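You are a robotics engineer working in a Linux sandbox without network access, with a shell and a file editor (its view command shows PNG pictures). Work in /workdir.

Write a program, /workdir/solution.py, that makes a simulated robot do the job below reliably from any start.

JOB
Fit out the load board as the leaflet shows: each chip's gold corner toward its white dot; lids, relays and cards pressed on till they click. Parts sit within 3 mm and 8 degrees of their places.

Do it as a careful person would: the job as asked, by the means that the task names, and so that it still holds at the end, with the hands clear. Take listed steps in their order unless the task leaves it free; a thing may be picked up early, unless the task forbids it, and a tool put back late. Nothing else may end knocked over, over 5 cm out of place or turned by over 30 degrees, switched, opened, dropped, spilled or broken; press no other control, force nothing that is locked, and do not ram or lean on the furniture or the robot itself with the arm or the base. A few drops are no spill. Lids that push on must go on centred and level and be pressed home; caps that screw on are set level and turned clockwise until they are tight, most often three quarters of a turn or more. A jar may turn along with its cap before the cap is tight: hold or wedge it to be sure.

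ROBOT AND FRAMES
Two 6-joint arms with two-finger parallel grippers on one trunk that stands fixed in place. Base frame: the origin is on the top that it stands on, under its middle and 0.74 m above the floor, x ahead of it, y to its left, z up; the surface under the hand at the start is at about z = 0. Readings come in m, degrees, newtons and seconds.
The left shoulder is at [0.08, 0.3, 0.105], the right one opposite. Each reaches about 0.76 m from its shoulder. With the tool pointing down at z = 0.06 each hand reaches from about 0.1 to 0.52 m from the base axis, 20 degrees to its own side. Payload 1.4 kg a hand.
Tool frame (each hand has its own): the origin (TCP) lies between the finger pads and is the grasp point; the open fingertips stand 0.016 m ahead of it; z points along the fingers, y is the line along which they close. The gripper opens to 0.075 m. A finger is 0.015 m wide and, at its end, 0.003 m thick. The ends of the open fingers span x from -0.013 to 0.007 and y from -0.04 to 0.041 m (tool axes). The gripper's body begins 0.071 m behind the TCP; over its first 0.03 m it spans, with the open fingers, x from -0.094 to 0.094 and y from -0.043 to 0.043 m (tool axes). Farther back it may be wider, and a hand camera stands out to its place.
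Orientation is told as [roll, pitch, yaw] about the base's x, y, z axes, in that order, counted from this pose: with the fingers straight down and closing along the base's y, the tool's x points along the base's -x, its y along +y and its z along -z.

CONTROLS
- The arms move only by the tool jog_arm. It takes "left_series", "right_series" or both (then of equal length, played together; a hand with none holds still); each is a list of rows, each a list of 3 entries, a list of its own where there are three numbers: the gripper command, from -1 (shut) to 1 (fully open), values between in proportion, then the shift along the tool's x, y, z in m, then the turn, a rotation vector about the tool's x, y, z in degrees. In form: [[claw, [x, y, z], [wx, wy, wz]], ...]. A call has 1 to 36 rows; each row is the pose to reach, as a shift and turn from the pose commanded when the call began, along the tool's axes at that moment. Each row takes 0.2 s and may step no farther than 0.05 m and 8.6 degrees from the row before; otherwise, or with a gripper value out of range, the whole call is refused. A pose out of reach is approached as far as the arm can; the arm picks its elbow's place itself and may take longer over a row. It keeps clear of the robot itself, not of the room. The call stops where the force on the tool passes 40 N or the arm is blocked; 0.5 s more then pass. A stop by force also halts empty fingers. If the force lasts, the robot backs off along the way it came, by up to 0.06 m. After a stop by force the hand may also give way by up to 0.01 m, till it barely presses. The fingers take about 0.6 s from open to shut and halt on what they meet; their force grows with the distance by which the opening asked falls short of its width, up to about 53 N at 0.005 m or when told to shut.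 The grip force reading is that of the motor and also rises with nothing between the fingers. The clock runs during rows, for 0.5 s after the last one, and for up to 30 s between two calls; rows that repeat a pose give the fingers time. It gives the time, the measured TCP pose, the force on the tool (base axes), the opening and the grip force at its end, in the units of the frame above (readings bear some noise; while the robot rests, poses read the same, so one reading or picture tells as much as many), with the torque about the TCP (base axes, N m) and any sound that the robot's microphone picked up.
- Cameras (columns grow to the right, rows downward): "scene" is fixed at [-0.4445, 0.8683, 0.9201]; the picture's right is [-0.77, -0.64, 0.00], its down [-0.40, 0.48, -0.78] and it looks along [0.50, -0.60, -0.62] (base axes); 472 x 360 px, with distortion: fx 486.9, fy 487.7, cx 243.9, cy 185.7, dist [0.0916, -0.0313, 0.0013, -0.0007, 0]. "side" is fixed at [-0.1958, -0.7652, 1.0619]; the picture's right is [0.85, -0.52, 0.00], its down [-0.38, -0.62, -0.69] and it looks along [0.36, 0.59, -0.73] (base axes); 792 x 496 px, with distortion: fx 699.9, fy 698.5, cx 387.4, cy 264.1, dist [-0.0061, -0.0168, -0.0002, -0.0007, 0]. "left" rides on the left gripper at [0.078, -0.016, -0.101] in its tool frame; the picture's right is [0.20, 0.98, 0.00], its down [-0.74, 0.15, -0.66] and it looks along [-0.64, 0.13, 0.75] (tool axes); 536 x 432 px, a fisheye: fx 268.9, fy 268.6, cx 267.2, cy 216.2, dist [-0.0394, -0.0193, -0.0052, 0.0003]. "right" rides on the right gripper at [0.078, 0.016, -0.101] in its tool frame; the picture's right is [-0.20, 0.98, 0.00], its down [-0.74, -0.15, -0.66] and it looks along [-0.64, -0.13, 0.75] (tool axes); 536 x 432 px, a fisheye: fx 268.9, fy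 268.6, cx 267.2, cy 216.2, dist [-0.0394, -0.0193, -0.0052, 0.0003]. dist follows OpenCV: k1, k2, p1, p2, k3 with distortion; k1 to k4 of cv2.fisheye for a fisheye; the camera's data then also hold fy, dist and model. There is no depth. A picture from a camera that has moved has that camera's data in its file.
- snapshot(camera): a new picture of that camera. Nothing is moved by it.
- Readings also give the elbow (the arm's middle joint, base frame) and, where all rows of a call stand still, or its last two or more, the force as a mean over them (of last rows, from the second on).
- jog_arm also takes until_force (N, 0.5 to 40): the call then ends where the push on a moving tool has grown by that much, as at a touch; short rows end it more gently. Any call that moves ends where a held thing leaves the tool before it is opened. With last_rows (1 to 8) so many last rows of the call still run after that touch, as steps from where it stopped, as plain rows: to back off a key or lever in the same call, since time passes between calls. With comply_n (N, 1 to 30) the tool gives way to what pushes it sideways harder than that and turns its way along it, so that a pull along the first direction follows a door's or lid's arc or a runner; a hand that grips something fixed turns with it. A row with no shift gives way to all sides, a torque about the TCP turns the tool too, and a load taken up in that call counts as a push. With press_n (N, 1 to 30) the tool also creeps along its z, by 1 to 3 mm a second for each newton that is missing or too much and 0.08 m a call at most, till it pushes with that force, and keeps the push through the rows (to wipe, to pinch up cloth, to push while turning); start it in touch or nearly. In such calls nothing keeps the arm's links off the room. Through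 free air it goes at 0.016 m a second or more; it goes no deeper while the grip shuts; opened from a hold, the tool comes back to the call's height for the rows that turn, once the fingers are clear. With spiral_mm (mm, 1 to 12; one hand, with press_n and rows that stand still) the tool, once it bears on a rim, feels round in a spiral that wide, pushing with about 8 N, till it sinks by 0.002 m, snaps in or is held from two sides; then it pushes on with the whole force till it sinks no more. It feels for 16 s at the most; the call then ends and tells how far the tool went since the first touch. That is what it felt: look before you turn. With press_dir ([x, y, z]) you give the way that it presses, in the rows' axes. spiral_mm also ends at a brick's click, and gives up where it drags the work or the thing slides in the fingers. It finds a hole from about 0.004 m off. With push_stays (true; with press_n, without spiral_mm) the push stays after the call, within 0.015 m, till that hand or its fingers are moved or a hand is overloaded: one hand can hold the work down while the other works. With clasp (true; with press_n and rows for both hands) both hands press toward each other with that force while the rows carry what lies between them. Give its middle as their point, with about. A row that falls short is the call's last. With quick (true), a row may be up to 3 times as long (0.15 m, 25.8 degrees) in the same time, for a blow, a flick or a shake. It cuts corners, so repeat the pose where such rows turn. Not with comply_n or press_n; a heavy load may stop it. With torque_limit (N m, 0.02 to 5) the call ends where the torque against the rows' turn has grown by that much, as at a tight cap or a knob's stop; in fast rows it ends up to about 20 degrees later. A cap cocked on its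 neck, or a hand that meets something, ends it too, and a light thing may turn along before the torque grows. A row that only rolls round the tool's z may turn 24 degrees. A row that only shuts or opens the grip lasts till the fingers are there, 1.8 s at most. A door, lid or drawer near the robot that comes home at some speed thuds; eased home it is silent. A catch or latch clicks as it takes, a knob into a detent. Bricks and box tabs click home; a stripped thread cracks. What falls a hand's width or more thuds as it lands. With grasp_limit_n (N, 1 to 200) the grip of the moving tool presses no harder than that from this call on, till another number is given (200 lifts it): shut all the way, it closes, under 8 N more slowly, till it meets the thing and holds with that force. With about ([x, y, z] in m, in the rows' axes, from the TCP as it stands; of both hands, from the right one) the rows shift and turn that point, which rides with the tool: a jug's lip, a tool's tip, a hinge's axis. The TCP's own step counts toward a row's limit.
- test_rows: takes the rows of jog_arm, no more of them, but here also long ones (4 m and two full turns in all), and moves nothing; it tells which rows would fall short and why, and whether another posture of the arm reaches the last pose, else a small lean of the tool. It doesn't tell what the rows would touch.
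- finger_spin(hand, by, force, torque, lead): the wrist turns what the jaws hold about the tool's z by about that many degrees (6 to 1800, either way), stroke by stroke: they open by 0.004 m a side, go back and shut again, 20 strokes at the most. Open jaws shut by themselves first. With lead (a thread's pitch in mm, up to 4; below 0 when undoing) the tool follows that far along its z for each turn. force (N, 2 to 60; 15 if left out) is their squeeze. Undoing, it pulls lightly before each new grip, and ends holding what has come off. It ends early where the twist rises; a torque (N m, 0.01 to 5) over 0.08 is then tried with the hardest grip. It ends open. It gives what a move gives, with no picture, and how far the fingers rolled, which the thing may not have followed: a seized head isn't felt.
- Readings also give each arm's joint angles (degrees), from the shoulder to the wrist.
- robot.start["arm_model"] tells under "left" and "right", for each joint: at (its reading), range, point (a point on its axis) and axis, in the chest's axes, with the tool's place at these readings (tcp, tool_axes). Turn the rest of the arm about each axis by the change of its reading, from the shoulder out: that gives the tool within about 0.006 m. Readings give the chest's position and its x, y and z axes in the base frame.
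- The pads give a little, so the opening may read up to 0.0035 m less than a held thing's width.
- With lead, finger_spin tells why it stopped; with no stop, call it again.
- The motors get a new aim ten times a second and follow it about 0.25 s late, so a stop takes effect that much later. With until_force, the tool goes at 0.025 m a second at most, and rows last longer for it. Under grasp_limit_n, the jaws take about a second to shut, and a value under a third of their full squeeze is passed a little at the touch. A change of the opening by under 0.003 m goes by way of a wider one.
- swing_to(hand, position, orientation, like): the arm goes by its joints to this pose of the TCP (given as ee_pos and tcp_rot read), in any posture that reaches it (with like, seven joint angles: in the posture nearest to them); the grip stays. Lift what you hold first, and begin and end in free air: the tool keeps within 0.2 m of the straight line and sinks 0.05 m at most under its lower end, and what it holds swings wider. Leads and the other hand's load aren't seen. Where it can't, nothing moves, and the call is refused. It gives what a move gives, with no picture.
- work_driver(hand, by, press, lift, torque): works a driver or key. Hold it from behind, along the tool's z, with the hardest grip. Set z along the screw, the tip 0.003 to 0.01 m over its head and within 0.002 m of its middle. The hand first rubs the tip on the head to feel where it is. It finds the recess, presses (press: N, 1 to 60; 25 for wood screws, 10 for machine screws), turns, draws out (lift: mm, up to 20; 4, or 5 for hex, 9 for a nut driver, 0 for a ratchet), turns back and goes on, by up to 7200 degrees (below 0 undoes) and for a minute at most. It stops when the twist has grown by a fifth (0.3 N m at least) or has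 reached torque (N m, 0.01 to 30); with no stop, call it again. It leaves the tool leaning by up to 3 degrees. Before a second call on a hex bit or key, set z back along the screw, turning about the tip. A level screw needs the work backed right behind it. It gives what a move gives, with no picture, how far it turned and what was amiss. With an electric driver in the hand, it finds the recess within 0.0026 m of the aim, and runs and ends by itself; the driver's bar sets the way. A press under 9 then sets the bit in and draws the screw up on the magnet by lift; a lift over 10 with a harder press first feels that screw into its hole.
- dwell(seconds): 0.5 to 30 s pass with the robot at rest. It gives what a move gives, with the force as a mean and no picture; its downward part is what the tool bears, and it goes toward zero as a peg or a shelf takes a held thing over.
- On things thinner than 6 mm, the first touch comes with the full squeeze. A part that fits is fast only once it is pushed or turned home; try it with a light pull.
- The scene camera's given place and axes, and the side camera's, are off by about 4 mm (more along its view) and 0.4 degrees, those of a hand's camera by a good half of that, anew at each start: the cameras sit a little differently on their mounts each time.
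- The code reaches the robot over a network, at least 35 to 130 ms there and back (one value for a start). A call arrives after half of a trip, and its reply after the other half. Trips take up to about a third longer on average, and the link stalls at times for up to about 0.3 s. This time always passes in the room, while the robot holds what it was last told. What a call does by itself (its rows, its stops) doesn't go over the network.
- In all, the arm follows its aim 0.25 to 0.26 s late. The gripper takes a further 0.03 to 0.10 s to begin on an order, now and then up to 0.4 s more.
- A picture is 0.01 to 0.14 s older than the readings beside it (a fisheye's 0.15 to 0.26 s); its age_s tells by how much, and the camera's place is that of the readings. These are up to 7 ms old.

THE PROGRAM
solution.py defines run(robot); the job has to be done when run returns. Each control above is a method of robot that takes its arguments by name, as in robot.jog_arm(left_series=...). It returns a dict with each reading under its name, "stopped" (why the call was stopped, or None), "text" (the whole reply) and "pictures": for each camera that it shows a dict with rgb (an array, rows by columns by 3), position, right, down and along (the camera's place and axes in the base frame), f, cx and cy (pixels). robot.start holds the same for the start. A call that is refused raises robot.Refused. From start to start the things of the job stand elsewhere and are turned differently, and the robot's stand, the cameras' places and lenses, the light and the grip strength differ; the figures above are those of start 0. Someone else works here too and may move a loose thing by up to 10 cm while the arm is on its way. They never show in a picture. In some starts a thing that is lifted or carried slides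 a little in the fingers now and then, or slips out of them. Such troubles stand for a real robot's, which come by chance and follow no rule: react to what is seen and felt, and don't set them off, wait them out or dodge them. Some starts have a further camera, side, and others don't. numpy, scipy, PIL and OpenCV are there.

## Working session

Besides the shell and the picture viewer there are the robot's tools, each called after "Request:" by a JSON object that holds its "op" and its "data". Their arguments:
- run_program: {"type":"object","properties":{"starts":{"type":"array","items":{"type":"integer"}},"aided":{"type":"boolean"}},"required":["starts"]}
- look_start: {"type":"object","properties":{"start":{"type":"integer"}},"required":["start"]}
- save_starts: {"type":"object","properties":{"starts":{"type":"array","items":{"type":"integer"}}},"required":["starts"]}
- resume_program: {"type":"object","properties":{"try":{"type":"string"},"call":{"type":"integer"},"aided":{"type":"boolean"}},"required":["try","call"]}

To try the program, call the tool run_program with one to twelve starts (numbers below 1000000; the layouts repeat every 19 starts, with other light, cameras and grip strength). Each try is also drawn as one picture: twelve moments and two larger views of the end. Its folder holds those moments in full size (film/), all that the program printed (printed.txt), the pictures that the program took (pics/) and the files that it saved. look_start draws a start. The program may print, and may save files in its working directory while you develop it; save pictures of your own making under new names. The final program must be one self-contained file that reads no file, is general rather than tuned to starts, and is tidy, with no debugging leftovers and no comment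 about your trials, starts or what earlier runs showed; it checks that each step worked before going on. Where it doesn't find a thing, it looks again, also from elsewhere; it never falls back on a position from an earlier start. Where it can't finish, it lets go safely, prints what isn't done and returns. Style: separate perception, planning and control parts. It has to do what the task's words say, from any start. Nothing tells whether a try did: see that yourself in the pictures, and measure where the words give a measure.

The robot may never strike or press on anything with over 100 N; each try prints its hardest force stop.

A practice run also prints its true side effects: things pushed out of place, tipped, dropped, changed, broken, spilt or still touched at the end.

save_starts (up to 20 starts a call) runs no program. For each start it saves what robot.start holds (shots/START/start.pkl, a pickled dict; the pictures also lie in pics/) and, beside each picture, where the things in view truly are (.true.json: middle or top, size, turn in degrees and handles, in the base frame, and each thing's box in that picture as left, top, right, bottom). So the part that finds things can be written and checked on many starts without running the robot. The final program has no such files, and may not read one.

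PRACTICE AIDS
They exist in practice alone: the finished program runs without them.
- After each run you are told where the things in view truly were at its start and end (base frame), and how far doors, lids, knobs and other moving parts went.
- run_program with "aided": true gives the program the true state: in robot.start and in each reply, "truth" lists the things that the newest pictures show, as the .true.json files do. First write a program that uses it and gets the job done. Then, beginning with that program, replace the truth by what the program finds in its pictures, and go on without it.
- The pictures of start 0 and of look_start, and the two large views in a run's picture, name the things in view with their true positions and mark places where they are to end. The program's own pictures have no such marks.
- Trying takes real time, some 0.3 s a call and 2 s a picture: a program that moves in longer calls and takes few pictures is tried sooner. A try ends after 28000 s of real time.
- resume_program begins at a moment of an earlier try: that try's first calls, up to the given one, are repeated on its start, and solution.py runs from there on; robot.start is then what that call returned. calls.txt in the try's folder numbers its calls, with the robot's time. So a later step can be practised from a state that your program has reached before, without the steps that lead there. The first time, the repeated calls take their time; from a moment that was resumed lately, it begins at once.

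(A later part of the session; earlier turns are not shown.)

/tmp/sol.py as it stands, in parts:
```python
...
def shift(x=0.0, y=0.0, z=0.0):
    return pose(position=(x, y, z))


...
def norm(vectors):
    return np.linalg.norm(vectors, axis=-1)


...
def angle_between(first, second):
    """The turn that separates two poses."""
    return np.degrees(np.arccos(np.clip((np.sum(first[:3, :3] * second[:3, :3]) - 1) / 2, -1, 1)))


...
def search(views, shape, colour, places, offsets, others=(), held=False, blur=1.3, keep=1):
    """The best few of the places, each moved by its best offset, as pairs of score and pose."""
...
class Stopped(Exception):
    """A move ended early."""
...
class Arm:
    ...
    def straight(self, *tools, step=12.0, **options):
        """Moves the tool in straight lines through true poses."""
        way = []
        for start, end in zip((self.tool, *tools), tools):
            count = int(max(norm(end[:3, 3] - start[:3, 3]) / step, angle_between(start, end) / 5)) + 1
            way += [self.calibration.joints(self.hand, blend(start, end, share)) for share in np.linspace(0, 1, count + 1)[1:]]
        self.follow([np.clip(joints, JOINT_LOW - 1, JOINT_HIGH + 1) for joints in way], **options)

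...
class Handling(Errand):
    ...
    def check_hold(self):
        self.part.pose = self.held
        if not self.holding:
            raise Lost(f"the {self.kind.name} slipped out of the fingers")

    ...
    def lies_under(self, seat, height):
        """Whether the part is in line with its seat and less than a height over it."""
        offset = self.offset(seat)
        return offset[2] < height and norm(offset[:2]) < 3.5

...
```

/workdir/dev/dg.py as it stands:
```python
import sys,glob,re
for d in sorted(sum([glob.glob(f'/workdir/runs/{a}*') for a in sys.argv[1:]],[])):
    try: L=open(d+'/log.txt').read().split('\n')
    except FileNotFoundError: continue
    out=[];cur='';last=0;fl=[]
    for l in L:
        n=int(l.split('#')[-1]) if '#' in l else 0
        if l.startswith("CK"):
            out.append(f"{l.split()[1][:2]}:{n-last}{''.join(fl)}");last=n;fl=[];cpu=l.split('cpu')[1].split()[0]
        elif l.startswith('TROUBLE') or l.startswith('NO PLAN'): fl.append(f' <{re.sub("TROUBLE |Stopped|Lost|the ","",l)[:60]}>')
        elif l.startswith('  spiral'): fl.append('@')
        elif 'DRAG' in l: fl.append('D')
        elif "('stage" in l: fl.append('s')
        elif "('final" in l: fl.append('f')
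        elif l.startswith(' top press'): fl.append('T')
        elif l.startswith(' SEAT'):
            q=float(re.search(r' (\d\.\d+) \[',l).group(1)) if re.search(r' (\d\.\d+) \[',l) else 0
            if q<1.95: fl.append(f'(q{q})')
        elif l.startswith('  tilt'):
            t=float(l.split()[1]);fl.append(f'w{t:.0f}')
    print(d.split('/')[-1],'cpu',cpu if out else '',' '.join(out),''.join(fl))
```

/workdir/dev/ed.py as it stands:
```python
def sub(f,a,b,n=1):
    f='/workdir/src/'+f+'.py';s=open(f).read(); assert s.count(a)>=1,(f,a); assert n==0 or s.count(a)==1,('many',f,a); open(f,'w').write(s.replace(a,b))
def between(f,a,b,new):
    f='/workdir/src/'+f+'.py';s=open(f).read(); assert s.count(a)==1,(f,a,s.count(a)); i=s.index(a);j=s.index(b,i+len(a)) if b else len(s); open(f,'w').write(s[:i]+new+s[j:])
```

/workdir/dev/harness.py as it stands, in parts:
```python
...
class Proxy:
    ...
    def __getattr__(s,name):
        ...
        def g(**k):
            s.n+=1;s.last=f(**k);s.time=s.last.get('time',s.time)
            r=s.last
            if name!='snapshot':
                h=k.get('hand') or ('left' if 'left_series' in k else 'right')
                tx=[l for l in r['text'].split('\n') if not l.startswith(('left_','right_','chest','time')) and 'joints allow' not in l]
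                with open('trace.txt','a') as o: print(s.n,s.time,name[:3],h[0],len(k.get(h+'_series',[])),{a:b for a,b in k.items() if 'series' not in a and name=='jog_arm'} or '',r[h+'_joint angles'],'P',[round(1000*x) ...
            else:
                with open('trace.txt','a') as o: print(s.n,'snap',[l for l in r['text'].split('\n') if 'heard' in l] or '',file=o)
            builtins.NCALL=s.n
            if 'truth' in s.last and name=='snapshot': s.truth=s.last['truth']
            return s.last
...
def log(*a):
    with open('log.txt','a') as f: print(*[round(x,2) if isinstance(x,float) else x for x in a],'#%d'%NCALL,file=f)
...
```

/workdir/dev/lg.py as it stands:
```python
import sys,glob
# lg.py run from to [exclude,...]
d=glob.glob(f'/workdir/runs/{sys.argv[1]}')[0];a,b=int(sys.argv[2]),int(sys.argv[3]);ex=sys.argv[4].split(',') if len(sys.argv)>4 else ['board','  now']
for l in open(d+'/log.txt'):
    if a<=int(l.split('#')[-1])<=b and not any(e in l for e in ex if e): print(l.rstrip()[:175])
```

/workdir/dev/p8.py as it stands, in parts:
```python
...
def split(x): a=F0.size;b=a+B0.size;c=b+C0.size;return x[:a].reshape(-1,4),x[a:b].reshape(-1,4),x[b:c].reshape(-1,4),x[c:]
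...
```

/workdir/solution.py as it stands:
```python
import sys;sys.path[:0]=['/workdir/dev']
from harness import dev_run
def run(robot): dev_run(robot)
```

```bash
cd /workdir; python dev/lg.py 035_start89 140 185 'board' | cut -c1-170;  python dev/lg.py 035_start87 70 130 'board' | cut -c1-200; python3 - <<'F'
import glob,re,numpy as np
E=[[],[],[]];last=[]
for f in glob.glob('/workdir/runs/03[345]*/log.txt'):
    k=0;e=None
    for l in open(f):
        if l.startswith('  now'):
            v=list(map(float,re.search(r'\[(.*?)\]',l)[1].split()));e=np.hypot(*v[:2]);E[min(k,2)].append(e);k+=1
        else:
            if l.startswith('  in ') and k: last.append(e)
            elif l.startswith('  in '): last.append(.3)
            k=0
for e in E+[last]: print(len(e),np.percentile(e,[25,50,75,90,95,99]).round(2))
F
```

```text
  released [-0.4   0.38 -0.44] False #140
 SEAT chip nest on site 2 1.89 [ 0.15  0.29 -0.15 -0.15 -0.21  0.12] #141
 TRUTH [ 3. -1. -1.] -90.0 0 [0.023, 0.036] #141
CK 3 call 141 t 312.7 cpu 73 #141
chip on site 1 at [ 294. -306.   26.] right 1.6 ('final', 8, 8, 27, 43) #141
 inspect 2.24 [-0.89  0.37 -1.4  -0.18  0.03  0.08] #146
 down [-0.4   0.34  1.27 -0.23 -0.25 -0.07] #149
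 closed 26.1 [-0.13 -0.66  1.13 -0.23 -0.25 -0.07] #150
  held 2.01 0 [ 0.1  -0.12  0.2   0.02  0.01 -0.12] #153
  now [1.16 1.32 9.26] 0.12 #154
  now [-0.9  -0.19  6.19] 0.35 #155
  now [-0.1  -0.25  5.57] 0.31 #156
  held 2.0 0 [ 0.2   0.02 -0.04 -0.01 -0.24 -0.1 ] #157
  now [-1.74 -1.16  7.16] 0.3 #158
  now [-0.44 -1.9   9.16] 0.3 #159
  now [ 2.05  2.84 11.74] 0.7 #160
TROUBLE Stopped('the part cannot be brought over its seat') [([264, -32, 39], -90.0, 0), ([297, -356, 25], 0.0, 0)] #160
  held 2.14 0 [-0.38 -0.05  0.41 -0.05  0.41 -0.01] #164
 set down [ 0.52  0.76  2.99  0.36 -0.21 -0.15] [0.52 0.76 2.99] #167
chip on site 1 at [173. -43.   3.] left 2.1 ('final', 8, 8, 27, 43) #170
 inspect 2.32 [ 5.77  0.08  0.21  0.06  0.2  -0.62] #175
 down [-0.16  0.3  -0.12  0.1   0.02 -0.1 ] #177
 closed 25.5 [-0.11  0.28 -0.03  0.14  0.03  0.13] #178
  held 2.23 0 [ 0.06  0.16  0.14 -0.03  0.2   0.03] #181
  now [-0.33 -0.34 10.12] 0.31 #182
  now [ 1.26 -0.79  7.68] 0.26 #183
  now [-1.28 -0.01  7.49] 0.47 #184
  held 2.15 0 [ 0.01  0.01 -0.03 -0.01 -0.1   0.01] #185
  released [ 0.2  -0.07  0.46] False #70
 SEAT contact block on site 1 2.53 [ 0.39 -0.16  0.28 -0.16 -0.82 -0.01] #71
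 TRUTH [-11.   1.  -1.] -90.0 0 [0.013, 0.03] #71
CK 0 call 71 t 178.5 cpu 62 #71
contact block on site 2 at [460. 178.  10.] left 0.9 ('final', 8, 8, 42, 58) #71
 inspect 2.3 [-0.64 -0.89 -0.11  0.    0.32 -0.29] #74
 down [ 0.14  0.94  1.57 -0.13 -0.03  0.05] #77
 closed 40.9 [ 0.42  0.68  0.23 -0.21 -0.13  0.15] #78
TROUBLE Stopped('stopped in row 20 (left hand): the held thing left the tool; the commanded pose is now the measured one') [([264, 19, 22], -90.0, 0), ([450, 179, 9], -120.0, 
 find contact block [(2.61, [384.0, 53.0, 10.0], -0.97)] #84
contact block on site 2 at [384.  53.  10.] left 1.7 DRAG [17.5  30.31  0.  ] #84
 inspect 2.22 [-0.2  -0.29  0.3   0.94  0.45 -0.56] #87
 touched [ 0.38 -2.36 -1.56  0.39  0.44 -0.15] [2.0, -1.9, 4.4] #91
 dragged 21.15 2.0 [12.24 17.35 -1.74] [17.5  30.31  0.  ] [0.3, -2.0, 5.7] #92
 dragged 45.62 2.0 [20.52 40.83 -7.56] [17.5  30.31  0.  ] [-1.8, -0.7, 4.2] #93
contact block on site 2 at [407.  93.  10.] left 1.5 DRAG [-17.5   30.31   0.  ] #95
 inspect 1.81 [-13.28  -0.95   4.17  -1.65   3.04  -4.02] #98
contact block on site 2 at [402.  81.   7.] left 2.0 DRAG [ 0. 35.  0.] #98
 inspect 2.32 [  0.3    2.01  14.06 167.02   5.15   0.27] #101
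contact block on site 2 at [403.  81.   9.] left 0.9 ('final', 8, 8, 42, 58) #101
 inspect 2.39 [-0.15 -0.2   0.64 -0.04  0.56  0.04] #104
 down [-0.34 -0.66  1.2   0.32  0.03 -0.1 ] #107
 closed 40.9 [-0.08 -0.33  1.44  0.2  -0.08 -0.35] #108
  held 2.11 0 [-0.28 -0.2   0.42 -0.04  0.34 -0.  ] #111
  now [-1.26  0.58 31.02] 0.31 #112
  now [-0.55  0.12 32.35] 0.2 #113
  now [ 0.46 -0.66 31.5 ] 0.47 #114
  held 2.19 0 [ 0.1  -0.01 -0.19 -0.04  0.15 -0.13] #115
  in [ 0.22  0.77 21.62] 30.0 [-0.6, -0.1, 1.3] #116
  home [-0.54  0.44 -0.4 ] [1.2, -0.7, 3.5] #117
  released [-0.7   0.39 -0.28] False #120
 SEAT contact block on site 2 2.24 [-0.66  1.63  2.1   0.64  0.14 -0.11] #121
 SEAT contact block on site 2 2.49 [-0.11  0.34 -0.49 -0.36 -0.86 -0.24] #127
 TRUTH [-11.   1.  -1.] 90.0 0 [0.013, 0.03] #127
CK 1 call 127 t 357.0 cpu 343 #127
chip nest on site 1 at [247. 228.   8.] left 0.5 ('final', 0, 0, 56, 72) #127
635 [0.6  0.96 1.41 1.92 2.3  3.55]
541 [0.55 0.83 1.26 1.8  2.27 3.61]
444 [0.56 0.86 1.24 1.75 2.23 4.22]
332 [0.3  0.31 0.76 1.21 1.55 2.66]
```

```bash
cd /workdir/dev; cat > /tmp/e.py <<'F'
from ed import *
between('m_handling','''            before = norm(self.offset(seat)[:2])''','''    def lies_under(''','''            before = norm(self.offset(seat)[:2])
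            for tolerance in (0.45, 0.6, 0.9, 1.3, 1.8):
                offset = self.offset(seat) - (0, 0, height)
                if norm(offset[:2]) > tolerance or offset[2] > 1.5 + tolerance or angle_between(self.arm.tool, tool) > 1:
                    self.arm.straight(shift(z=4) @ tool, tool)
                    log('  now', self.offset(seat), angle_between(self.arm.tool, tool))  #D
            self.check_hold()
            if looks > 1 and before < 1.5:
                break
        if norm(self.offset(seat)[:2]) > 5:
            raise Stopped("the part cannot be brought over its seat")

''')
F
PYTHONPATH=. python /tmp/e.py; cd ..; python - <<'F'
s=open('dev/harness.py').read()
s=s.replace("            s.n+=1;s.last=f(**k)","            if s.n>1000: print('DEV CAP');raise SystemExit\n            s.n+=1;s.last=f(**k)")
open('dev/harness.py','w').write(s)
F
grep -n "DEV CAP" dev/harness.py; python dev/build.py /tmp/sol.py
```

```text
13:            if s.n>1000: print('DEV CAP');raise SystemExit
used once: []
unknown: set()
lines 2948 long []
```

Request:
{"op": "run_program", "data": {"starts": [95,99,100,104,105,109,110,112], "aided": true}}

```text
start 95: the program ran to its end; ended at 1005 s after 531 calls; force stops 0; side effects: none; picture: runs/038_start95/film.png
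truly, at the start (base frame, m): contact block middle [0.338, 0.319, 0.009], turned 77.0 degrees; chip nest middle [0.203, 0.335, 0.007], turned 176.0 degrees; set-up chip middle [0.297, -0.158, 0.025], turned -90.0 degrees; heat sink middle [0.4, 0.066, 0.014], turned -156.0 degrees; contact block middle [0.415, 0.371, 0.009], turned -126.0 degrees; chip nest middle [0.301, 0.426, 0.007], turned -47.0 degrees; set-up chip middle [0.297, -0.206, 0.025], turned 0.0 degrees; heat sink middle [0.48, -0.26, 0.014], turned 57.0 degrees; socket lid middle [0.533, 0.397, 0.005], turned 100.0 degrees; socket lid middle [0.421, 0.16, 0.005], turned 45.0 degrees; orange relay middle [0.397, 0.003, 0.015], turned 2.0 degrees; white relay middle [0.444, -0.178, 0.015], turned 2.0 degrees; orange relay middle [0.137, -0.187, 0.015], turned -104.0 degrees; orange relay middle [0.566, -0.146, 0.015], turned -38.0 degrees; red plug-in card middle [0.153, -0.292, 0.004], turned 37.0 degrees; yellow plug-in card middle [0.176, 0.098, 0.004], turned -149.0 degrees
truly, at the end (base frame, m): contact block middle [0.264, 0.119, 0.022], turned 90.0 degrees; chip nest middle [0.264, 0.119, 0.03], turned 90.0 degrees; set-up chip middle [0.264, 0.119, 0.033], turned -90.0 degrees; heat sink middle [0.264, 0.119, 0.049], turned -156.0 degrees; contact block middle [0.264, 0.031, 0.022], turned -90.0 degrees; chip nest middle [0.264, 0.031, 0.03], turned -90.0 degrees; set-up chip middle [0.264, 0.03, 0.033], turned -90.0 degrees; heat sink middle [0.264, 0.031, 0.049], turned 57.0 degrees; socket lid middle [0.264, 0.031, 0.041], turned -90.0 degrees; socket lid middle [0.264, 0.119, 0.041], turned 90.0 degrees; orange relay middle [0.33, 0.132, 0.029], turned 90.0 degrees; white relay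 middle [0.33, 0.094, 0.029], turned -91.0 degrees; orange relay middle [0.33, 0.056, 0.03], turned -90.0 degrees; orange relay middle [0.33, 0.018, 0.029], turned 90.0 degrees; red plug-in card middle [0.29, 0.183, 0.04], turned 90.0 degrees; yellow plug-in card middle [0.29, -0.033, 0.039], turned -90.0 degrees
The board is fitted out.

start 99: the program ran to its end; ended at 859 s after 484 calls; force stops 0; side effects: none; picture: runs/038_start99/film.png
truly, at the start (base frame, m): contact block middle [0.318, 0.576, 0.009], turned 15.0 degrees; chip nest middle [0.431, 0.678, 0.007], turned -105.0 degrees; set-up chip middle [0.297, 0.142, 0.025], turned -90.0 degrees; heat sink middle [0.167, 0.495, 0.014], turned -83.0 degrees; contact block middle [0.212, 0.755, 0.009], turned -62.0 degrees; chip nest middle [0.325, 0.771, 0.007], turned -95.0 degrees; set-up chip middle [0.297, 0.094, 0.025], turned 0.0 degrees; heat sink middle [0.533, 0.119, 0.014], turned -48.0 degrees; socket lid middle [0.426, 0.768, 0.005], turned 41.0 degrees; socket lid middle [0.108, 0.597, 0.005], turned -86.0 degrees; orange relay middle [0.414, 0.417, 0.015], turned 79.0 degrees; white relay middle [0.131, 0.112, 0.015], turned 115.0 degrees; orange relay middle [0.188, 0.034, 0.011], turned 73.0 degrees; orange relay middle [0.084, 0.144, 0.015], turned 24.0 degrees; red plug-in card middle [0.431, -0.017, 0.004], turned -115.0 degrees; yellow plug-in card middle [0.292, -0.012, 0.004], turned 114.0 degrees
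truly, at the end (base frame, m): contact block middle [0.264, 0.419, 0.022], turned -90.0 degrees; chip nest middle [0.264, 0.419, 0.03], turned 90.0 degrees; set-up chip middle [0.264, 0.332, 0.033], turned -90.0 degrees; heat sink middle [0.264, 0.419, 0.049], turned -82.0 degrees; contact block middle [0.264, 0.331, 0.022], turned -90.0 degrees; chip nest middle [0.264, 0.331, 0.03], turned -90.0 degrees; set-up chip middle [0.263, 0.42, 0.033], turned -90.0 degrees; heat sink middle [0.264, 0.331, 0.049], turned -47.0 degrees; socket lid middle [0.264, 0.331, 0.041], turned -90.0 degrees; socket lid middle [0.264, 0.419, 0.041], turned -90.0 degrees; orange relay middle [0.33, 0.356, 0.029], turned -90.0 degrees; white relay middle [0.33, 0.394, 0.029], turned 90.0 degrees; orange relay middle [0.33, 0.32, 0.031], turned -90.0 degrees; orange relay middle [0.33, 0.432, 0.03], turned 90.0 degrees; red plug-in card middle [0.29, 0.483, 0.04], turned 90.0 degrees; yellow plug-in card middle [0.29, 0.267, 0.039], turned -90.0 degrees
The board is fitted out.

start 100: the program ran to its end; ended at 991 s after 511 calls; force stops 0; side effects: none; picture: runs/038_start100/film.png
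truly, at the start (base frame, m): contact block middle [0.431, 0.436, 0.009], turned -83.0 degrees; chip nest middle [0.254, 0.499, 0.007], turned -118.0 degrees; set-up chip middle [0.276, 0.052, 0.025], turned -98.0 degrees; heat sink middle [0.362, -0.123, 0.014], turned -86.0 degrees; contact block middle [0.309, 0.664, 0.009], turned -138.0 degrees; chip nest middle [0.26, 0.582, 0.007], turned -25.0 degrees; set-up chip middle [0.269, 0.004, 0.025], turned -8.0 degrees; heat sink middle [0.468, 0.014, 0.014], turned -120.0 degrees; socket lid middle [0.058, 0.431, 0.005], turned 121.0 degrees; socket lid middle [0.473, 0.621, 0.005], turned 37.0 degrees; orange relay middle [0.166, 0.234, 0.015], turned -179.0 degrees; white relay middle [0.14, 0.289, 0.015], turned 111.0 degrees; orange relay middle [0.092, -0.056, 0.015], turned -89.0 degrees; orange relay middle [0.472, -0.083, 0.015], turned 157.0 degrees; red plug-in card middle [0.173, 0.012, 0.011], turned -8.0 degrees; yellow plug-in card middle [0.413, 0.273, 0.004], turned -32.0 degrees
truly, at the end (base frame, m): contact block middle [0.264, 0.319, 0.022], turned -90.0 degrees; chip nest middle [0.264, 0.231, 0.03], turned 90.0 degrees; set-up chip middle [0.265, 0.232, 0.033], turned -90.0 degrees; heat sink middle [0.264, 0.231, 0.049], turned -86.0 degrees; contact block middle [0.264, 0.231, 0.022], turned -90.0 degrees; chip nest middle [0.264, 0.319, 0.03], turned -90.0 degrees; set-up chip middle [0.263, 0.32, 0.033], turned -90.0 degrees; heat sink middle [0.264, 0.319, 0.049], turned -120.0 degrees; socket lid middle [0.264, 0.231, 0.041], turned 90.0 degrees; socket lid middle [0.264, 0.319, 0.041], turned 90.0 degrees; orange relay middle [0.33, 0.218, 0.029], turned -90.0 degrees; white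 relay middle [0.33, 0.294, 0.03], turned 90.0 degrees; orange relay middle [0.33, 0.332, 0.029], turned -90.0 degrees; orange relay middle [0.33, 0.256, 0.029], turned 90.0 degrees; red plug-in card middle [0.29, 0.384, 0.039], turned 90.0 degrees; yellow plug-in card middle [0.29, 0.167, 0.039], turned -90.0 degrees
The board is fitted out.

start 104: the program ran to its end; ended at 2180 s after 854 calls; force stops 0; side effects: none; picture: runs/038_start104/film.png
truly, at the start (base frame, m): contact block middle [0.421, 0.323, 0.009], turned 132.0 degrees; chip nest middle [0.109, 0.422, 0.007], turned -93.0 degrees; set-up chip middle [0.297, -0.058, 0.025], turned -90.0 degrees; heat sink middle [0.13, 0.04, 0.014], turned 93.0 degrees; contact block middle [0.081, 0.531, 0.009], turned 59.0 degrees; chip nest middle [0.419, 0.488, 0.007], turned 156.0 degrees; set-up chip middle [0.297, -0.106, 0.025], turned 0.0 degrees; heat sink middle [0.031, -0.082, 0.014], turned 100.0 degrees; socket lid middle [0.26, 0.476, 0.005], turned 56.0 degrees; socket lid middle [0.434, 0.213, 0.005], turned -103.0 degrees; orange relay middle [0.395, 0.043, 0.015], turned 92.0 degrees; white relay middle [0.43, 0.029, 0.015], turned 67.0 degrees; orange relay middle [0.409, 0.094, 0.015], turned -136.0 degrees; orange relay middle [0.401, -0.189, 0.008], turned 156.0 degrees; red plug-in card middle [0.142, -0.053, 0.004], turned 63.0 degrees; yellow plug-in card middle [0.515, -0.077, 0.004], turned -179.0 degrees
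truly, at the end (base frame, m): contact block middle [0.264, 0.131, 0.022], turned 90.0 degrees; chip nest middle [0.264, 0.131, 0.03], turned -90.0 degrees; set-up chip middle [0.297, -0.058, 0.025], turned -90.0 degrees; heat sink middle [0.13, 0.04, 0.014], turned 93.0 degrees; contact block middle [0.264, 0.219, 0.022], turned -90.0 degrees; chip nest middle [0.264, 0.219, 0.03], turned 90.0 degrees; set-up chip middle [0.297, -0.106, 0.025], turned 0.0 degrees; heat sink middle [0.031, -0.082, 0.014], turned 100.0 degrees; socket lid middle [0.26, 0.476, 0.005], turned 56.0 degrees; socket lid middle [0.434, 0.213, 0.005], turned -103.0 degrees; orange relay middle [0.33, 0.156, 0.03], turned 90.0 degrees; white relay middle [0.33, 0.194, 0.029], turned 90.0 degrees; orange relay middle [0.33, 0.232, 0.029], turned 90.0 degrees; orange relay middle [0.401, -0.189, 0.008], turned 156.0 degrees; red plug-in card middle [0.142, -0.053, 0.004], turned 63.0 degrees; yellow plug-in card middle [0.514, -0.077, 0.004], turned -178.0 degrees
Not done: chip on site 1, chip on site 2, socket lid on site 1, socket lid on site 2, heat sink on site 1, heat sink on site 2, orange relay in K4, red card in J1, yellow card in J2

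start 105: the program ran to its end; ended at 812 s after 461 calls; force stops 0; side effects: none; picture: runs/038_start105/film.png
truly, at the start (base frame, m): contact block middle [0.447, 0.34, 0.009], turned 11.0 degrees; chip nest middle [0.421, 0.094, 0.007], turned -49.0 degrees; set-up chip middle [0.297, -0.058, 0.025], turned -90.0 degrees; heat sink middle [0.148, -0.044, 0.014], turned -138.0 degrees; contact block middle [0.308, 0.49, 0.009], turned -177.0 degrees; chip nest middle [0.328, 0.379, 0.007], turned -31.0 degrees; set-up chip middle [0.297, -0.106, 0.025], turned 0.0 degrees; heat sink middle [0.31, -0.172, 0.014], turned -69.0 degrees; socket lid middle [0.448, 0.199, 0.005], turned -5.0 degrees; socket lid middle [0.21, 0.564, 0.005], turned 7.0 degrees; orange relay middle [0.194, 0.146, 0.015], turned 106.0 degrees; white relay middle [0.442, -0.197, 0.015], turned 0.0 degrees; orange relay middle [0.135, 0.113, 0.015], turned -57.0 degrees; orange relay middle [0.464, -0.121, 0.015], turned -113.0 degrees; red plug-in card middle [0.126, -0.133, 0.004], turned -110.0 degrees; yellow plug-in card middle [0.443, -0.033, 0.004], turned -7.0 degrees
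truly, at the end (base frame, m): contact block middle [0.264, 0.219, 0.022], turned -90.0 degrees; chip nest middle [0.264, 0.219, 0.03], turned 90.0 degrees; set-up chip middle [0.263, 0.22, 0.033], turned -90.0 degrees; heat sink middle [0.264, 0.219, 0.049], turned -139.0 degrees; contact block middle [0.264, 0.131, 0.022], turned 90.0 degrees; chip nest middle [0.264, 0.131, 0.03], turned -90.0 degrees; set-up chip middle [0.264, 0.132, 0.033], turned -91.0 degrees; heat sink middle [0.264, 0.131, 0.049], turned -39.0 degrees; socket lid middle [0.264, 0.131, 0.041], turned -90.0 degrees; socket lid middle [0.264, 0.219, 0.041], turned -90.0 degrees; orange relay middle [0.33, 0.156, 0.029], turned -89.0 degrees; white relay middle [0.33, 0.194, 0.029], turned 90.0 degrees; orange relay middle [0.33, 0.232, 0.029], turned -90.0 degrees; orange relay middle [0.33, 0.118, 0.029], turned -90.0 degrees; red plug-in card middle [0.29, 0.283, 0.039], turned -90.0 degrees; yellow plug-in card middle [0.29, 0.067, 0.039], turned -90.0 degrees
The board is fitted out.

start 109: the program ran to its end; ended at 921 s after 542 calls; force stops 0; side effects: none; picture: runs/038_start109/film.png
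truly, at the start (base frame, m): contact block middle [0.1, 0.638, 0.009], turned -95.0 degrees; chip nest middle [0.497, 0.683, 0.007], turned -75.0 degrees; set-up chip middle [0.297, 0.142, 0.025], turned -90.0 degrees; heat sink middle [0.46, 0.077, 0.014], turned -174.0 degrees; contact block middle [0.22, 0.663, 0.009], turned -161.0 degrees; chip nest middle [0.159, 0.498, 0.007], turned -95.0 degrees; set-up chip middle [0.297, 0.094, 0.025], turned 0.0 degrees; heat sink middle [0.102, 0.075, 0.014], turned -21.0 degrees; socket lid middle [0.293, 0.649, 0.005], turned 96.0 degrees; socket lid middle [0.334, 0.814, 0.005], turned 76.0 degrees; orange relay middle [0.46, 0.392, 0.015], turned 13.0 degrees; white relay middle [0.404, 0.384, 0.015], turned -39.0 degrees; orange relay middle [0.371, 0.55, 0.015], turned -2.0 degrees; orange relay middle [0.132, 0.193, 0.015], turned 39.0 degrees; red plug-in card middle [0.206, 0.207, 0.011], turned -59.0 degrees; yellow plug-in card middle [0.439, -0.023, 0.004], turned -171.0 degrees
truly, at the end (base frame, m): contact block middle [0.264, 0.419, 0.022], turned -90.0 degrees; chip nest middle [0.264, 0.331, 0.03], turned -90.0 degrees; set-up chip middle [0.264, 0.332, 0.033], turned -90.0 degrees; heat sink middle [0.264, 0.331, 0.049], turned -174.0 degrees; contact block middle [0.264, 0.331, 0.022], turned 90.0 degrees; chip nest middle [0.264, 0.419, 0.03], turned 90.0 degrees; set-up chip middle [0.263, 0.42, 0.033], turned -90.0 degrees; heat sink middle [0.264, 0.419, 0.049], turned -22.0 degrees; socket lid middle [0.264, 0.419, 0.041], turned 90.0 degrees; socket lid middle [0.264, 0.331, 0.041], turned 90.0 degrees; orange relay middle [0.33, 0.356, 0.029], turned -90.0 degrees; white relay middle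 [0.33, 0.394, 0.03], turned -90.0 degrees; orange relay middle [0.33, 0.432, 0.029], turned -89.0 degrees; orange relay middle [0.33, 0.318, 0.03], turned -90.0 degrees; red plug-in card middle [0.291, 0.484, 0.049], turned 90.0 degrees; yellow plug-in card middle [0.29, 0.267, 0.039], turned -90.0 degrees
The board is fitted out.

start 110: the program ran to its end; ended at 898 s after 486 calls; force stops 0; side effects: none; picture: runs/038_start110/film.png
truly, at the start (base frame, m): contact block middle [0.422, 0.163, 0.009], turned -61.0 degrees; chip nest middle [0.4, 0.551, 0.007], turned 117.0 degrees; set-up chip middle [0.297, -0.058, 0.025], turned -90.0 degrees; heat sink middle [0.136, 0.059, 0.014], turned -21.0 degrees; contact block middle [0.492, 0.422, 0.009], turned -138.0 degrees; chip nest middle [0.081, 0.153, 0.007], turned 16.0 degrees; set-up chip middle [0.297, -0.106, 0.025], turned 0.0 degrees; heat sink middle [0.299, 0.016, 0.014], turned 69.0 degrees; socket lid middle [0.317, 0.412, 0.005], turned 122.0 degrees; socket lid middle [0.196, 0.485, 0.005], turned -162.0 degrees; orange relay middle [0.167, 0.226, 0.015], turned -21.0 degrees; white relay middle [0.437, -0.071, 0.015], turned 85.0 degrees; orange relay middle [0.423, -0.211, 0.015], turned 25.0 degrees; orange relay middle [0.423, 0.055, 0.015], turned -173.0 degrees; red plug-in card middle [0.019, -0.163, 0.004], turned 83.0 degrees; yellow plug-in card middle [0.099, -0.023, 0.004], turned -32.0 degrees
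truly, at the end (base frame, m): contact block middle [0.264, 0.131, 0.022], turned -90.0 degrees; chip nest middle [0.264, 0.219, 0.03], turned 90.0 degrees; set-up chip middle [0.264, 0.22, 0.033], turned -90.0 degrees; heat sink middle [0.264, 0.219, 0.049], turned -22.0 degrees; contact block middle [0.264, 0.219, 0.022], turned 90.0 degrees; chip nest middle [0.264, 0.131, 0.03], turned -90.0 degrees; set-up chip middle [0.264, 0.131, 0.033], turned -90.0 degrees; heat sink middle [0.264, 0.131, 0.049], turned 68.0 degrees; socket lid middle [0.264, 0.219, 0.041], turned 90.0 degrees; socket lid middle [0.264, 0.131, 0.041], turned 90.0 degrees; orange relay middle [0.33, 0.232, 0.029], turned 90.0 degrees; white relay middle [0.33, 0.194, 0.029], turned 90.0 degrees; orange relay middle [0.33, 0.118, 0.029], turned 90.0 degrees; orange relay middle [0.33, 0.156, 0.03], turned -90.0 degrees; red plug-in card middle [0.29, 0.282, 0.039], turned -90.0 degrees; yellow plug-in card middle [0.29, 0.067, 0.039], turned -90.0 degrees
The board is fitted out.

start 112: the program ran to its end; ended at 802 s after 446 calls; force stops 0; side effects: none; picture: runs/038_start112/film.png
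truly, at the start (base frame, m): contact block middle [0.417, 0.363, 0.009], turned 115.0 degrees; chip nest middle [0.226, 0.694, 0.007], turned 41.0 degrees; set-up chip middle [0.289, 0.128, 0.025], turned -89.0 degrees; heat sink middle [0.267, -0.03, 0.014], turned 11.0 degrees; contact block middle [0.112, 0.688, 0.009], turned 141.0 degrees; chip nest middle [0.143, 0.538, 0.007], turned 170.0 degrees; set-up chip middle [0.29, 0.08, 0.025], turned 1.0 degrees; heat sink middle [0.39, 0.201, 0.014], turned 37.0 degrees; socket lid middle [0.431, 0.562, 0.005], turned 64.0 degrees; socket lid middle [0.13, 0.426, 0.005], turned 21.0 degrees; orange relay middle [0.447, 0.086, 0.011], turned 51.0 degrees; white relay middle [0.433, 0.151, 0.008], turned 76.0 degrees; orange relay middle [0.163, 0.157, 0.015], turned -111.0 degrees; orange relay middle [0.157, 0.34, 0.015], turned -106.0 degrees; red plug-in card middle [0.195, 0.015, 0.004], turned -163.0 degrees; yellow plug-in card middle [0.511, 0.058, 0.004], turned 148.0 degrees
truly, at the end (base frame, m): contact block middle [0.264, 0.331, 0.022], turned 90.0 degrees; chip nest middle [0.264, 0.331, 0.03], turned -90.0 degrees; set-up chip middle [0.264, 0.331, 0.033], turned -90.0 degrees; heat sink middle [0.264, 0.331, 0.049], turned 41.0 degrees; contact block middle [0.264, 0.419, 0.022], turned 90.0 degrees; chip nest middle [0.264, 0.419, 0.03], turned 90.0 degrees; set-up chip middle [0.264, 0.419, 0.033], turned -90.0 degrees; heat sink middle [0.264, 0.419, 0.049], turned 36.0 degrees; socket lid middle [0.264, 0.331, 0.041], turned -90.0 degrees; socket lid middle [0.264, 0.419, 0.041], turned -90.0 degrees; orange relay middle [0.33, 0.318, 0.03], turned -91.0 degrees; white relay middle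 [0.33, 0.394, 0.029], turned 90.0 degrees; orange relay middle [0.33, 0.432, 0.029], turned -90.0 degrees; orange relay middle [0.33, 0.356, 0.029], turned 90.0 degrees; red plug-in card middle [0.29, 0.484, 0.039], turned 90.0 degrees; yellow plug-in card middle [0.29, 0.267, 0.039], turned -90.0 degrees
The board is fitted out.
```

```bash
cd /workdir; ls runs | tail -28 | tr '\n' ' '; python dev/dg.py 038 2>/dev/null | cut -c1-330
```

```text
033_start49 033_start50 033_start51 033_start53 033_start55 033_start56 034_start58 034_start60 034_start64 034_start68 034_start70 034_start73 035_start76 035_start78 035_start80 035_start81 035_start82 035_start84 035_start87 035_start89 038_start100 038_start104 038_start105 038_start109 038_start110 038_start112 038_start95 038_start99 038_start100 cpu 194 su:51 0:21f 1:23f 2:20f 3:18f 4:21f 5:19f 6:23f 7:35Df 8:21f 9:29f@ 10:26f <('orange relay is not where it was seen') [([128, 172, 8], 1>f 11:43sf@ 12:22f 13:39sf 14:49sfw2 15:50sfw-3 
038_start104 cpu 1471 su:49 0:28f <('contact block is not where it was seen') [([421, 323, 9], >f 1:19f 2:21f 3:31Df 4:60 <NO PLAN [] #148> <NO PLAN [] #179> <NO PLAN [] #208> 5:58 <NO PLAN [] #208> <NO PLAN [] #237> <NO PLAN [] #266> 10:25f 11:62 <NO PLAN [] #291>f 12:24f 13:60 <NO PLAN [] #377> <NO PLAN [] #408> <NO PLAN [] #4
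038_start105 cpu 135 su:52 0:21f 1:23f 2:23f 3:22f 4:21f 5:21f 6:24f 7:26f 8:18f 9:24f 10:23f 11:27f 12:24f 13:26f 14:36fw2 15:49sfw-3 
038_start109 cpu 190 su:42 0:21f 1:22f 2:19f 3:37sf 4:22f 5:21f 6:39f <('fingers missed part') [([293, 649, 5], 96.0, 0), ([334, 81>f <('socket lid is not where it was seen') [([224, 640, 5], 95.>f 7:23f 8:19f 9:23f 10:22f 11:24f 12:24f 13:24f 14:108fw11@@TT(q1.87) 15:51sfw-4 
038_start110 cpu 162 su:51 0:20f 1:20f 2:22f 3:21f 4:26f 5:29f 6:24f 7:23f 8:21f 9:20f 10:31f 11:28f 12:22f 13:40f@ 14:48sfw2 15:39fw-12@ 
038_start112 cpu 140 su:47 0:19f 1:21f 2:18f 3:20f 4:18f 5:18f 6:20f 7:21f 8:19f 9:20f 10:23f 11:50ssf 12:23f 13:40sf 14:34fw-5 15:34fw-3 
038_start95 cpu 182 su:52 0:24f 1:19f 2:22f 3:18f 4:21f 5:30sf 6:24f 7:37Df 8:17f 9:23f 10:35f@ 11:22f 12:23f@ 13:75 <NO PLAN [] #367>sf 14:53Dffw-7 15:34fw-9 
038_start99 cpu 119 su:42 0:22f 1:23f 2:17f 3:38sf 4:21f 5:20f 6:21f 7:39sf 8:19f 9:26f@ 10:21f 11:24f 12:21f 13:54sf@(q1.65) 14:47sfw-0 15:28fw2 
```

```bash
cd /workdir; grep -n "red card in J1 at" runs/038_start109/log.txt | head; awk '/red card in J1 at/{p=1} /^CK 14/{print; exit} p' runs/038_start109/log.txt | grep -v "board" | tail -42 | cut -c1-170; echo; awk '/orange relay in K4 at/{p=1} /^CK 13/{print; exit} p' runs/038_start99/log.txt | grep -v "board" | tail -32 | cut -c1-170
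```

```text
334:red card in J1 at [196. 208.  12.] left 4.8 ('final', 8, 82, 56, 72) #382
  held 1.66 0 [-0.73 -0.05  0.87  0.1   0.16 -0.  ] #431
  now [-0.19  1.1  12.25] 0.2 #432
  now [ 0.51 -0.98 11.08] 0.11 #433
  now [-1.97 -0.43 11.72] 0.43 #434
  now [-0.09 -0.53 12.89] 0.1 #435
  held 1.6 0 [-0.74 -0.03  0.93  0.04 -0.02 -0.01] #436
  in [-0.05  0.86  1.55] 10.0 [-0.1, 0.0, 1.1] #437
  home [0.87 0.53 0.16] [-0.2, 0.5, 2.2] #438
   press [281.05 479.42  80.61] [-0.7, 0.9, 6.3] False #439
   press [281.2  479.58  79.91] [-1.5, -1.0, 9.3] False #440
   press [280.98 480.39  79.39] [-0.4, 0.4, 13.3] False #441
   press [281.16 480.43  78.87] [-1.0, 0.9, 16.9] False #442
   press [281.34 480.33  78.38] [-0.7, -1.4, 20.6] False #443
   press [280.9  481.06  77.85] [-0.9, -0.4, 24.7] False #444
  spiral [ 1.78 -1.62  0.73] [1.5, 0.0, 0.8] #447
  home [ 1.05 -1.05  0.35] [-1.6, -2.3, 0.5] #448
   press [281.34 478.47  80.64] [-3.0, -3.8, 3.8] False #449
   press [281.45 479.16  79.83] [-1.2, -2.1, 7.1] False #450
   press [281.56 479.35  79.33] [-0.1, -0.7, 11.4] False #451
   press [281.44 479.57  79.02] [-0.7, -2.4, 14.6] False #452
   press [281.39 480.04  78.53] [-2.3, -3.2, 18.5] False #453
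   press [281.56 480.27  78.01] [-1.0, -1.4, 22.4] False #454
  released [ 2.05 -1.27  0.2 ] False #458
 top press ('left', np.float64(0.0)) #458
   press [279.74 481.37  87.51] [0.6, 1.0, 13.6] False #467
   press [279.78 481.21  87.13] [-0.2, -0.3, 16.8] False #468
   press [279.63 481.23  86.83] [1.3, 0.9, 20.0] False #469
   press [279.29 481.    86.24] [0.1, 0.4, 24.7] False #470
   press [279.15 480.56  84.79] [-1.7, -1.4, 26.2] False #471
   press [278.03 480.14  82.16] [1.3, 0.8, 29.4] False #472
   press [278.03 480.03  81.25] [-1.3, -0.3, 32.4] False #473
 top press ('left', np.float64(0.0)) #475
   press [279.11 483.72  88.04] [1.6, 0.7, 14.8] False #481
   press [279.03 483.6   87.35] [-0.3, -1.0, 17.0] False #482
   press [279.09 483.45  86.86] [0.6, -0.1, 20.2] False #483
   press [278.87 483.3   86.17] [0.2, 0.4, 25.0] False #484
   press [278.44 483.12  84.45] [-1.3, -1.5, 26.3] False #485
   press [277.28 482.12  82.01] [0.4, 0.7, 29.6] False #486
   press [277.3  482.46  81.39] [-0.6, -1.4, 31.5] False #487
 SEAT red card in J1 1.87 [ 0.8  -0.86  1.81  1.47 -1.71  0.34] #490
 TRUTH [ 9.  2. 10.] 90.0 180 [0.025, 0.072] #490
CK 14 call 490 t 830.2 cpu 179 #490

orange relay in K4 at [231. 556.  10.] left 4.9 ('final', 45, 45, 16, 32) #369
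 inspect 2.4 [ 0.2   0.81 -2.1   1.36 -0.58  0.21] #372
 down [ 0.76 -1.9   0.49  0.19  0.1  -0.31] #375
 closed 15.1 [ 0.79 -2.01  0.46  0.16  0.1  -0.33] #376
  held 1.8 0 [ 0.31 -0.04 -0.97 -0.04  5.99  0.05] #379
  now [-0.98  1.28  9.85] 0.53 #380
  now [0.64 0.65 9.94] 0.19 #381
  now [-0.23  0.43  9.57] 0.06 #382
  held 1.95 0 [-0.36  0.03  2.44 -0.01  8.9   0.02] #383
  now [-1.07  0.29  8.46] 0.53 #384
  now [ 1.92 -0.26  9.54] 0.34 #385
  now [-0.76  0.26  7.99] 0.44 #386
  held 1.93 0 [ 0.05 -0.04 -0.09  0.   -0.08 -0.03] #387
  now [-0.72 -0.15  9.83] 0.47 #388
  now [-1.19  0.75  9.12] 0.48 #389
  now [-1.38  0.48 10.38] 0.4 #390
  now [ 0.14 -0.12 10.43] 0.21 #391
  in [0.02 0.6  3.3 ] 8.0 [1.1, -1.0, 4.3] #392
  home [-0.22  1.62  2.89] [-2.1, 0.7, 3.5] #393
   press [318.18 320.42  51.2 ] [-0.8, 1.4, 7.0] False #394
   press [318.27 320.59  50.2 ] [-2.1, -0.3, 9.8] False #395
   press [317.85 320.9   49.3 ] [-1.5, 1.3, 14.4] False #396
   press [317.82 321.06  48.52] [-0.6, 1.4, 19.6] False #397
   press [318.07 321.05  44.37] [-1.0, 1.1, 20.3] False #398
  spiral [ 0.4   7.63 -1.11] [0.0, -1.3, 0.4] #401
  home [-0.11  5.28 -1.05] [1.7, -1.1, -2.4] #402
  pushed [ 0.07  4.3  -2.28] [-1.0, 1.3, 1.3] #403
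  pushed [ 0.48  3.04 -3.06] [-0.1, 0.5, 5.2] #404
  released [-0.11  5.86 -1.35] True #407
 SEAT orange relay in K4 1.65 [ -0.17   3.27  39.95 179.77   1.75   1.09] #408
 TRUTH [10. -3.  2.] -90.0 11 [0.015, 0.048] #408
CK 13 call 408 t 725.6 cpu 105 #408
```

```bash
cd /workdir; ls; wc -l src/*.py; ls runs | tail -12
```

```text
ck
dev
pics
runs
shots
solution.py
src
start0
v
   214 src/a_geometry.py
    74 src/b_robot.py
   221 src/c_kit.py
   175 src/d_view.py
   132 src/e_calibration.py
   116 src/f_search.py
   399 src/g_finder.py
   128 src/h_terrain.py
   152 src/i_motion.py
   326 src/j_grasps.py
   105 src/j_touches.py
   161 src/k_arm.py
   277 src/l_survey.py
   369 src/m_handling.py
   154 src/n_job.py
  3003 total
035_start82
035_start84
035_start87
035_start89
038_start100
038_start104
038_start105
038_start109
038_start110
038_start112
038_start95
038_start99
```

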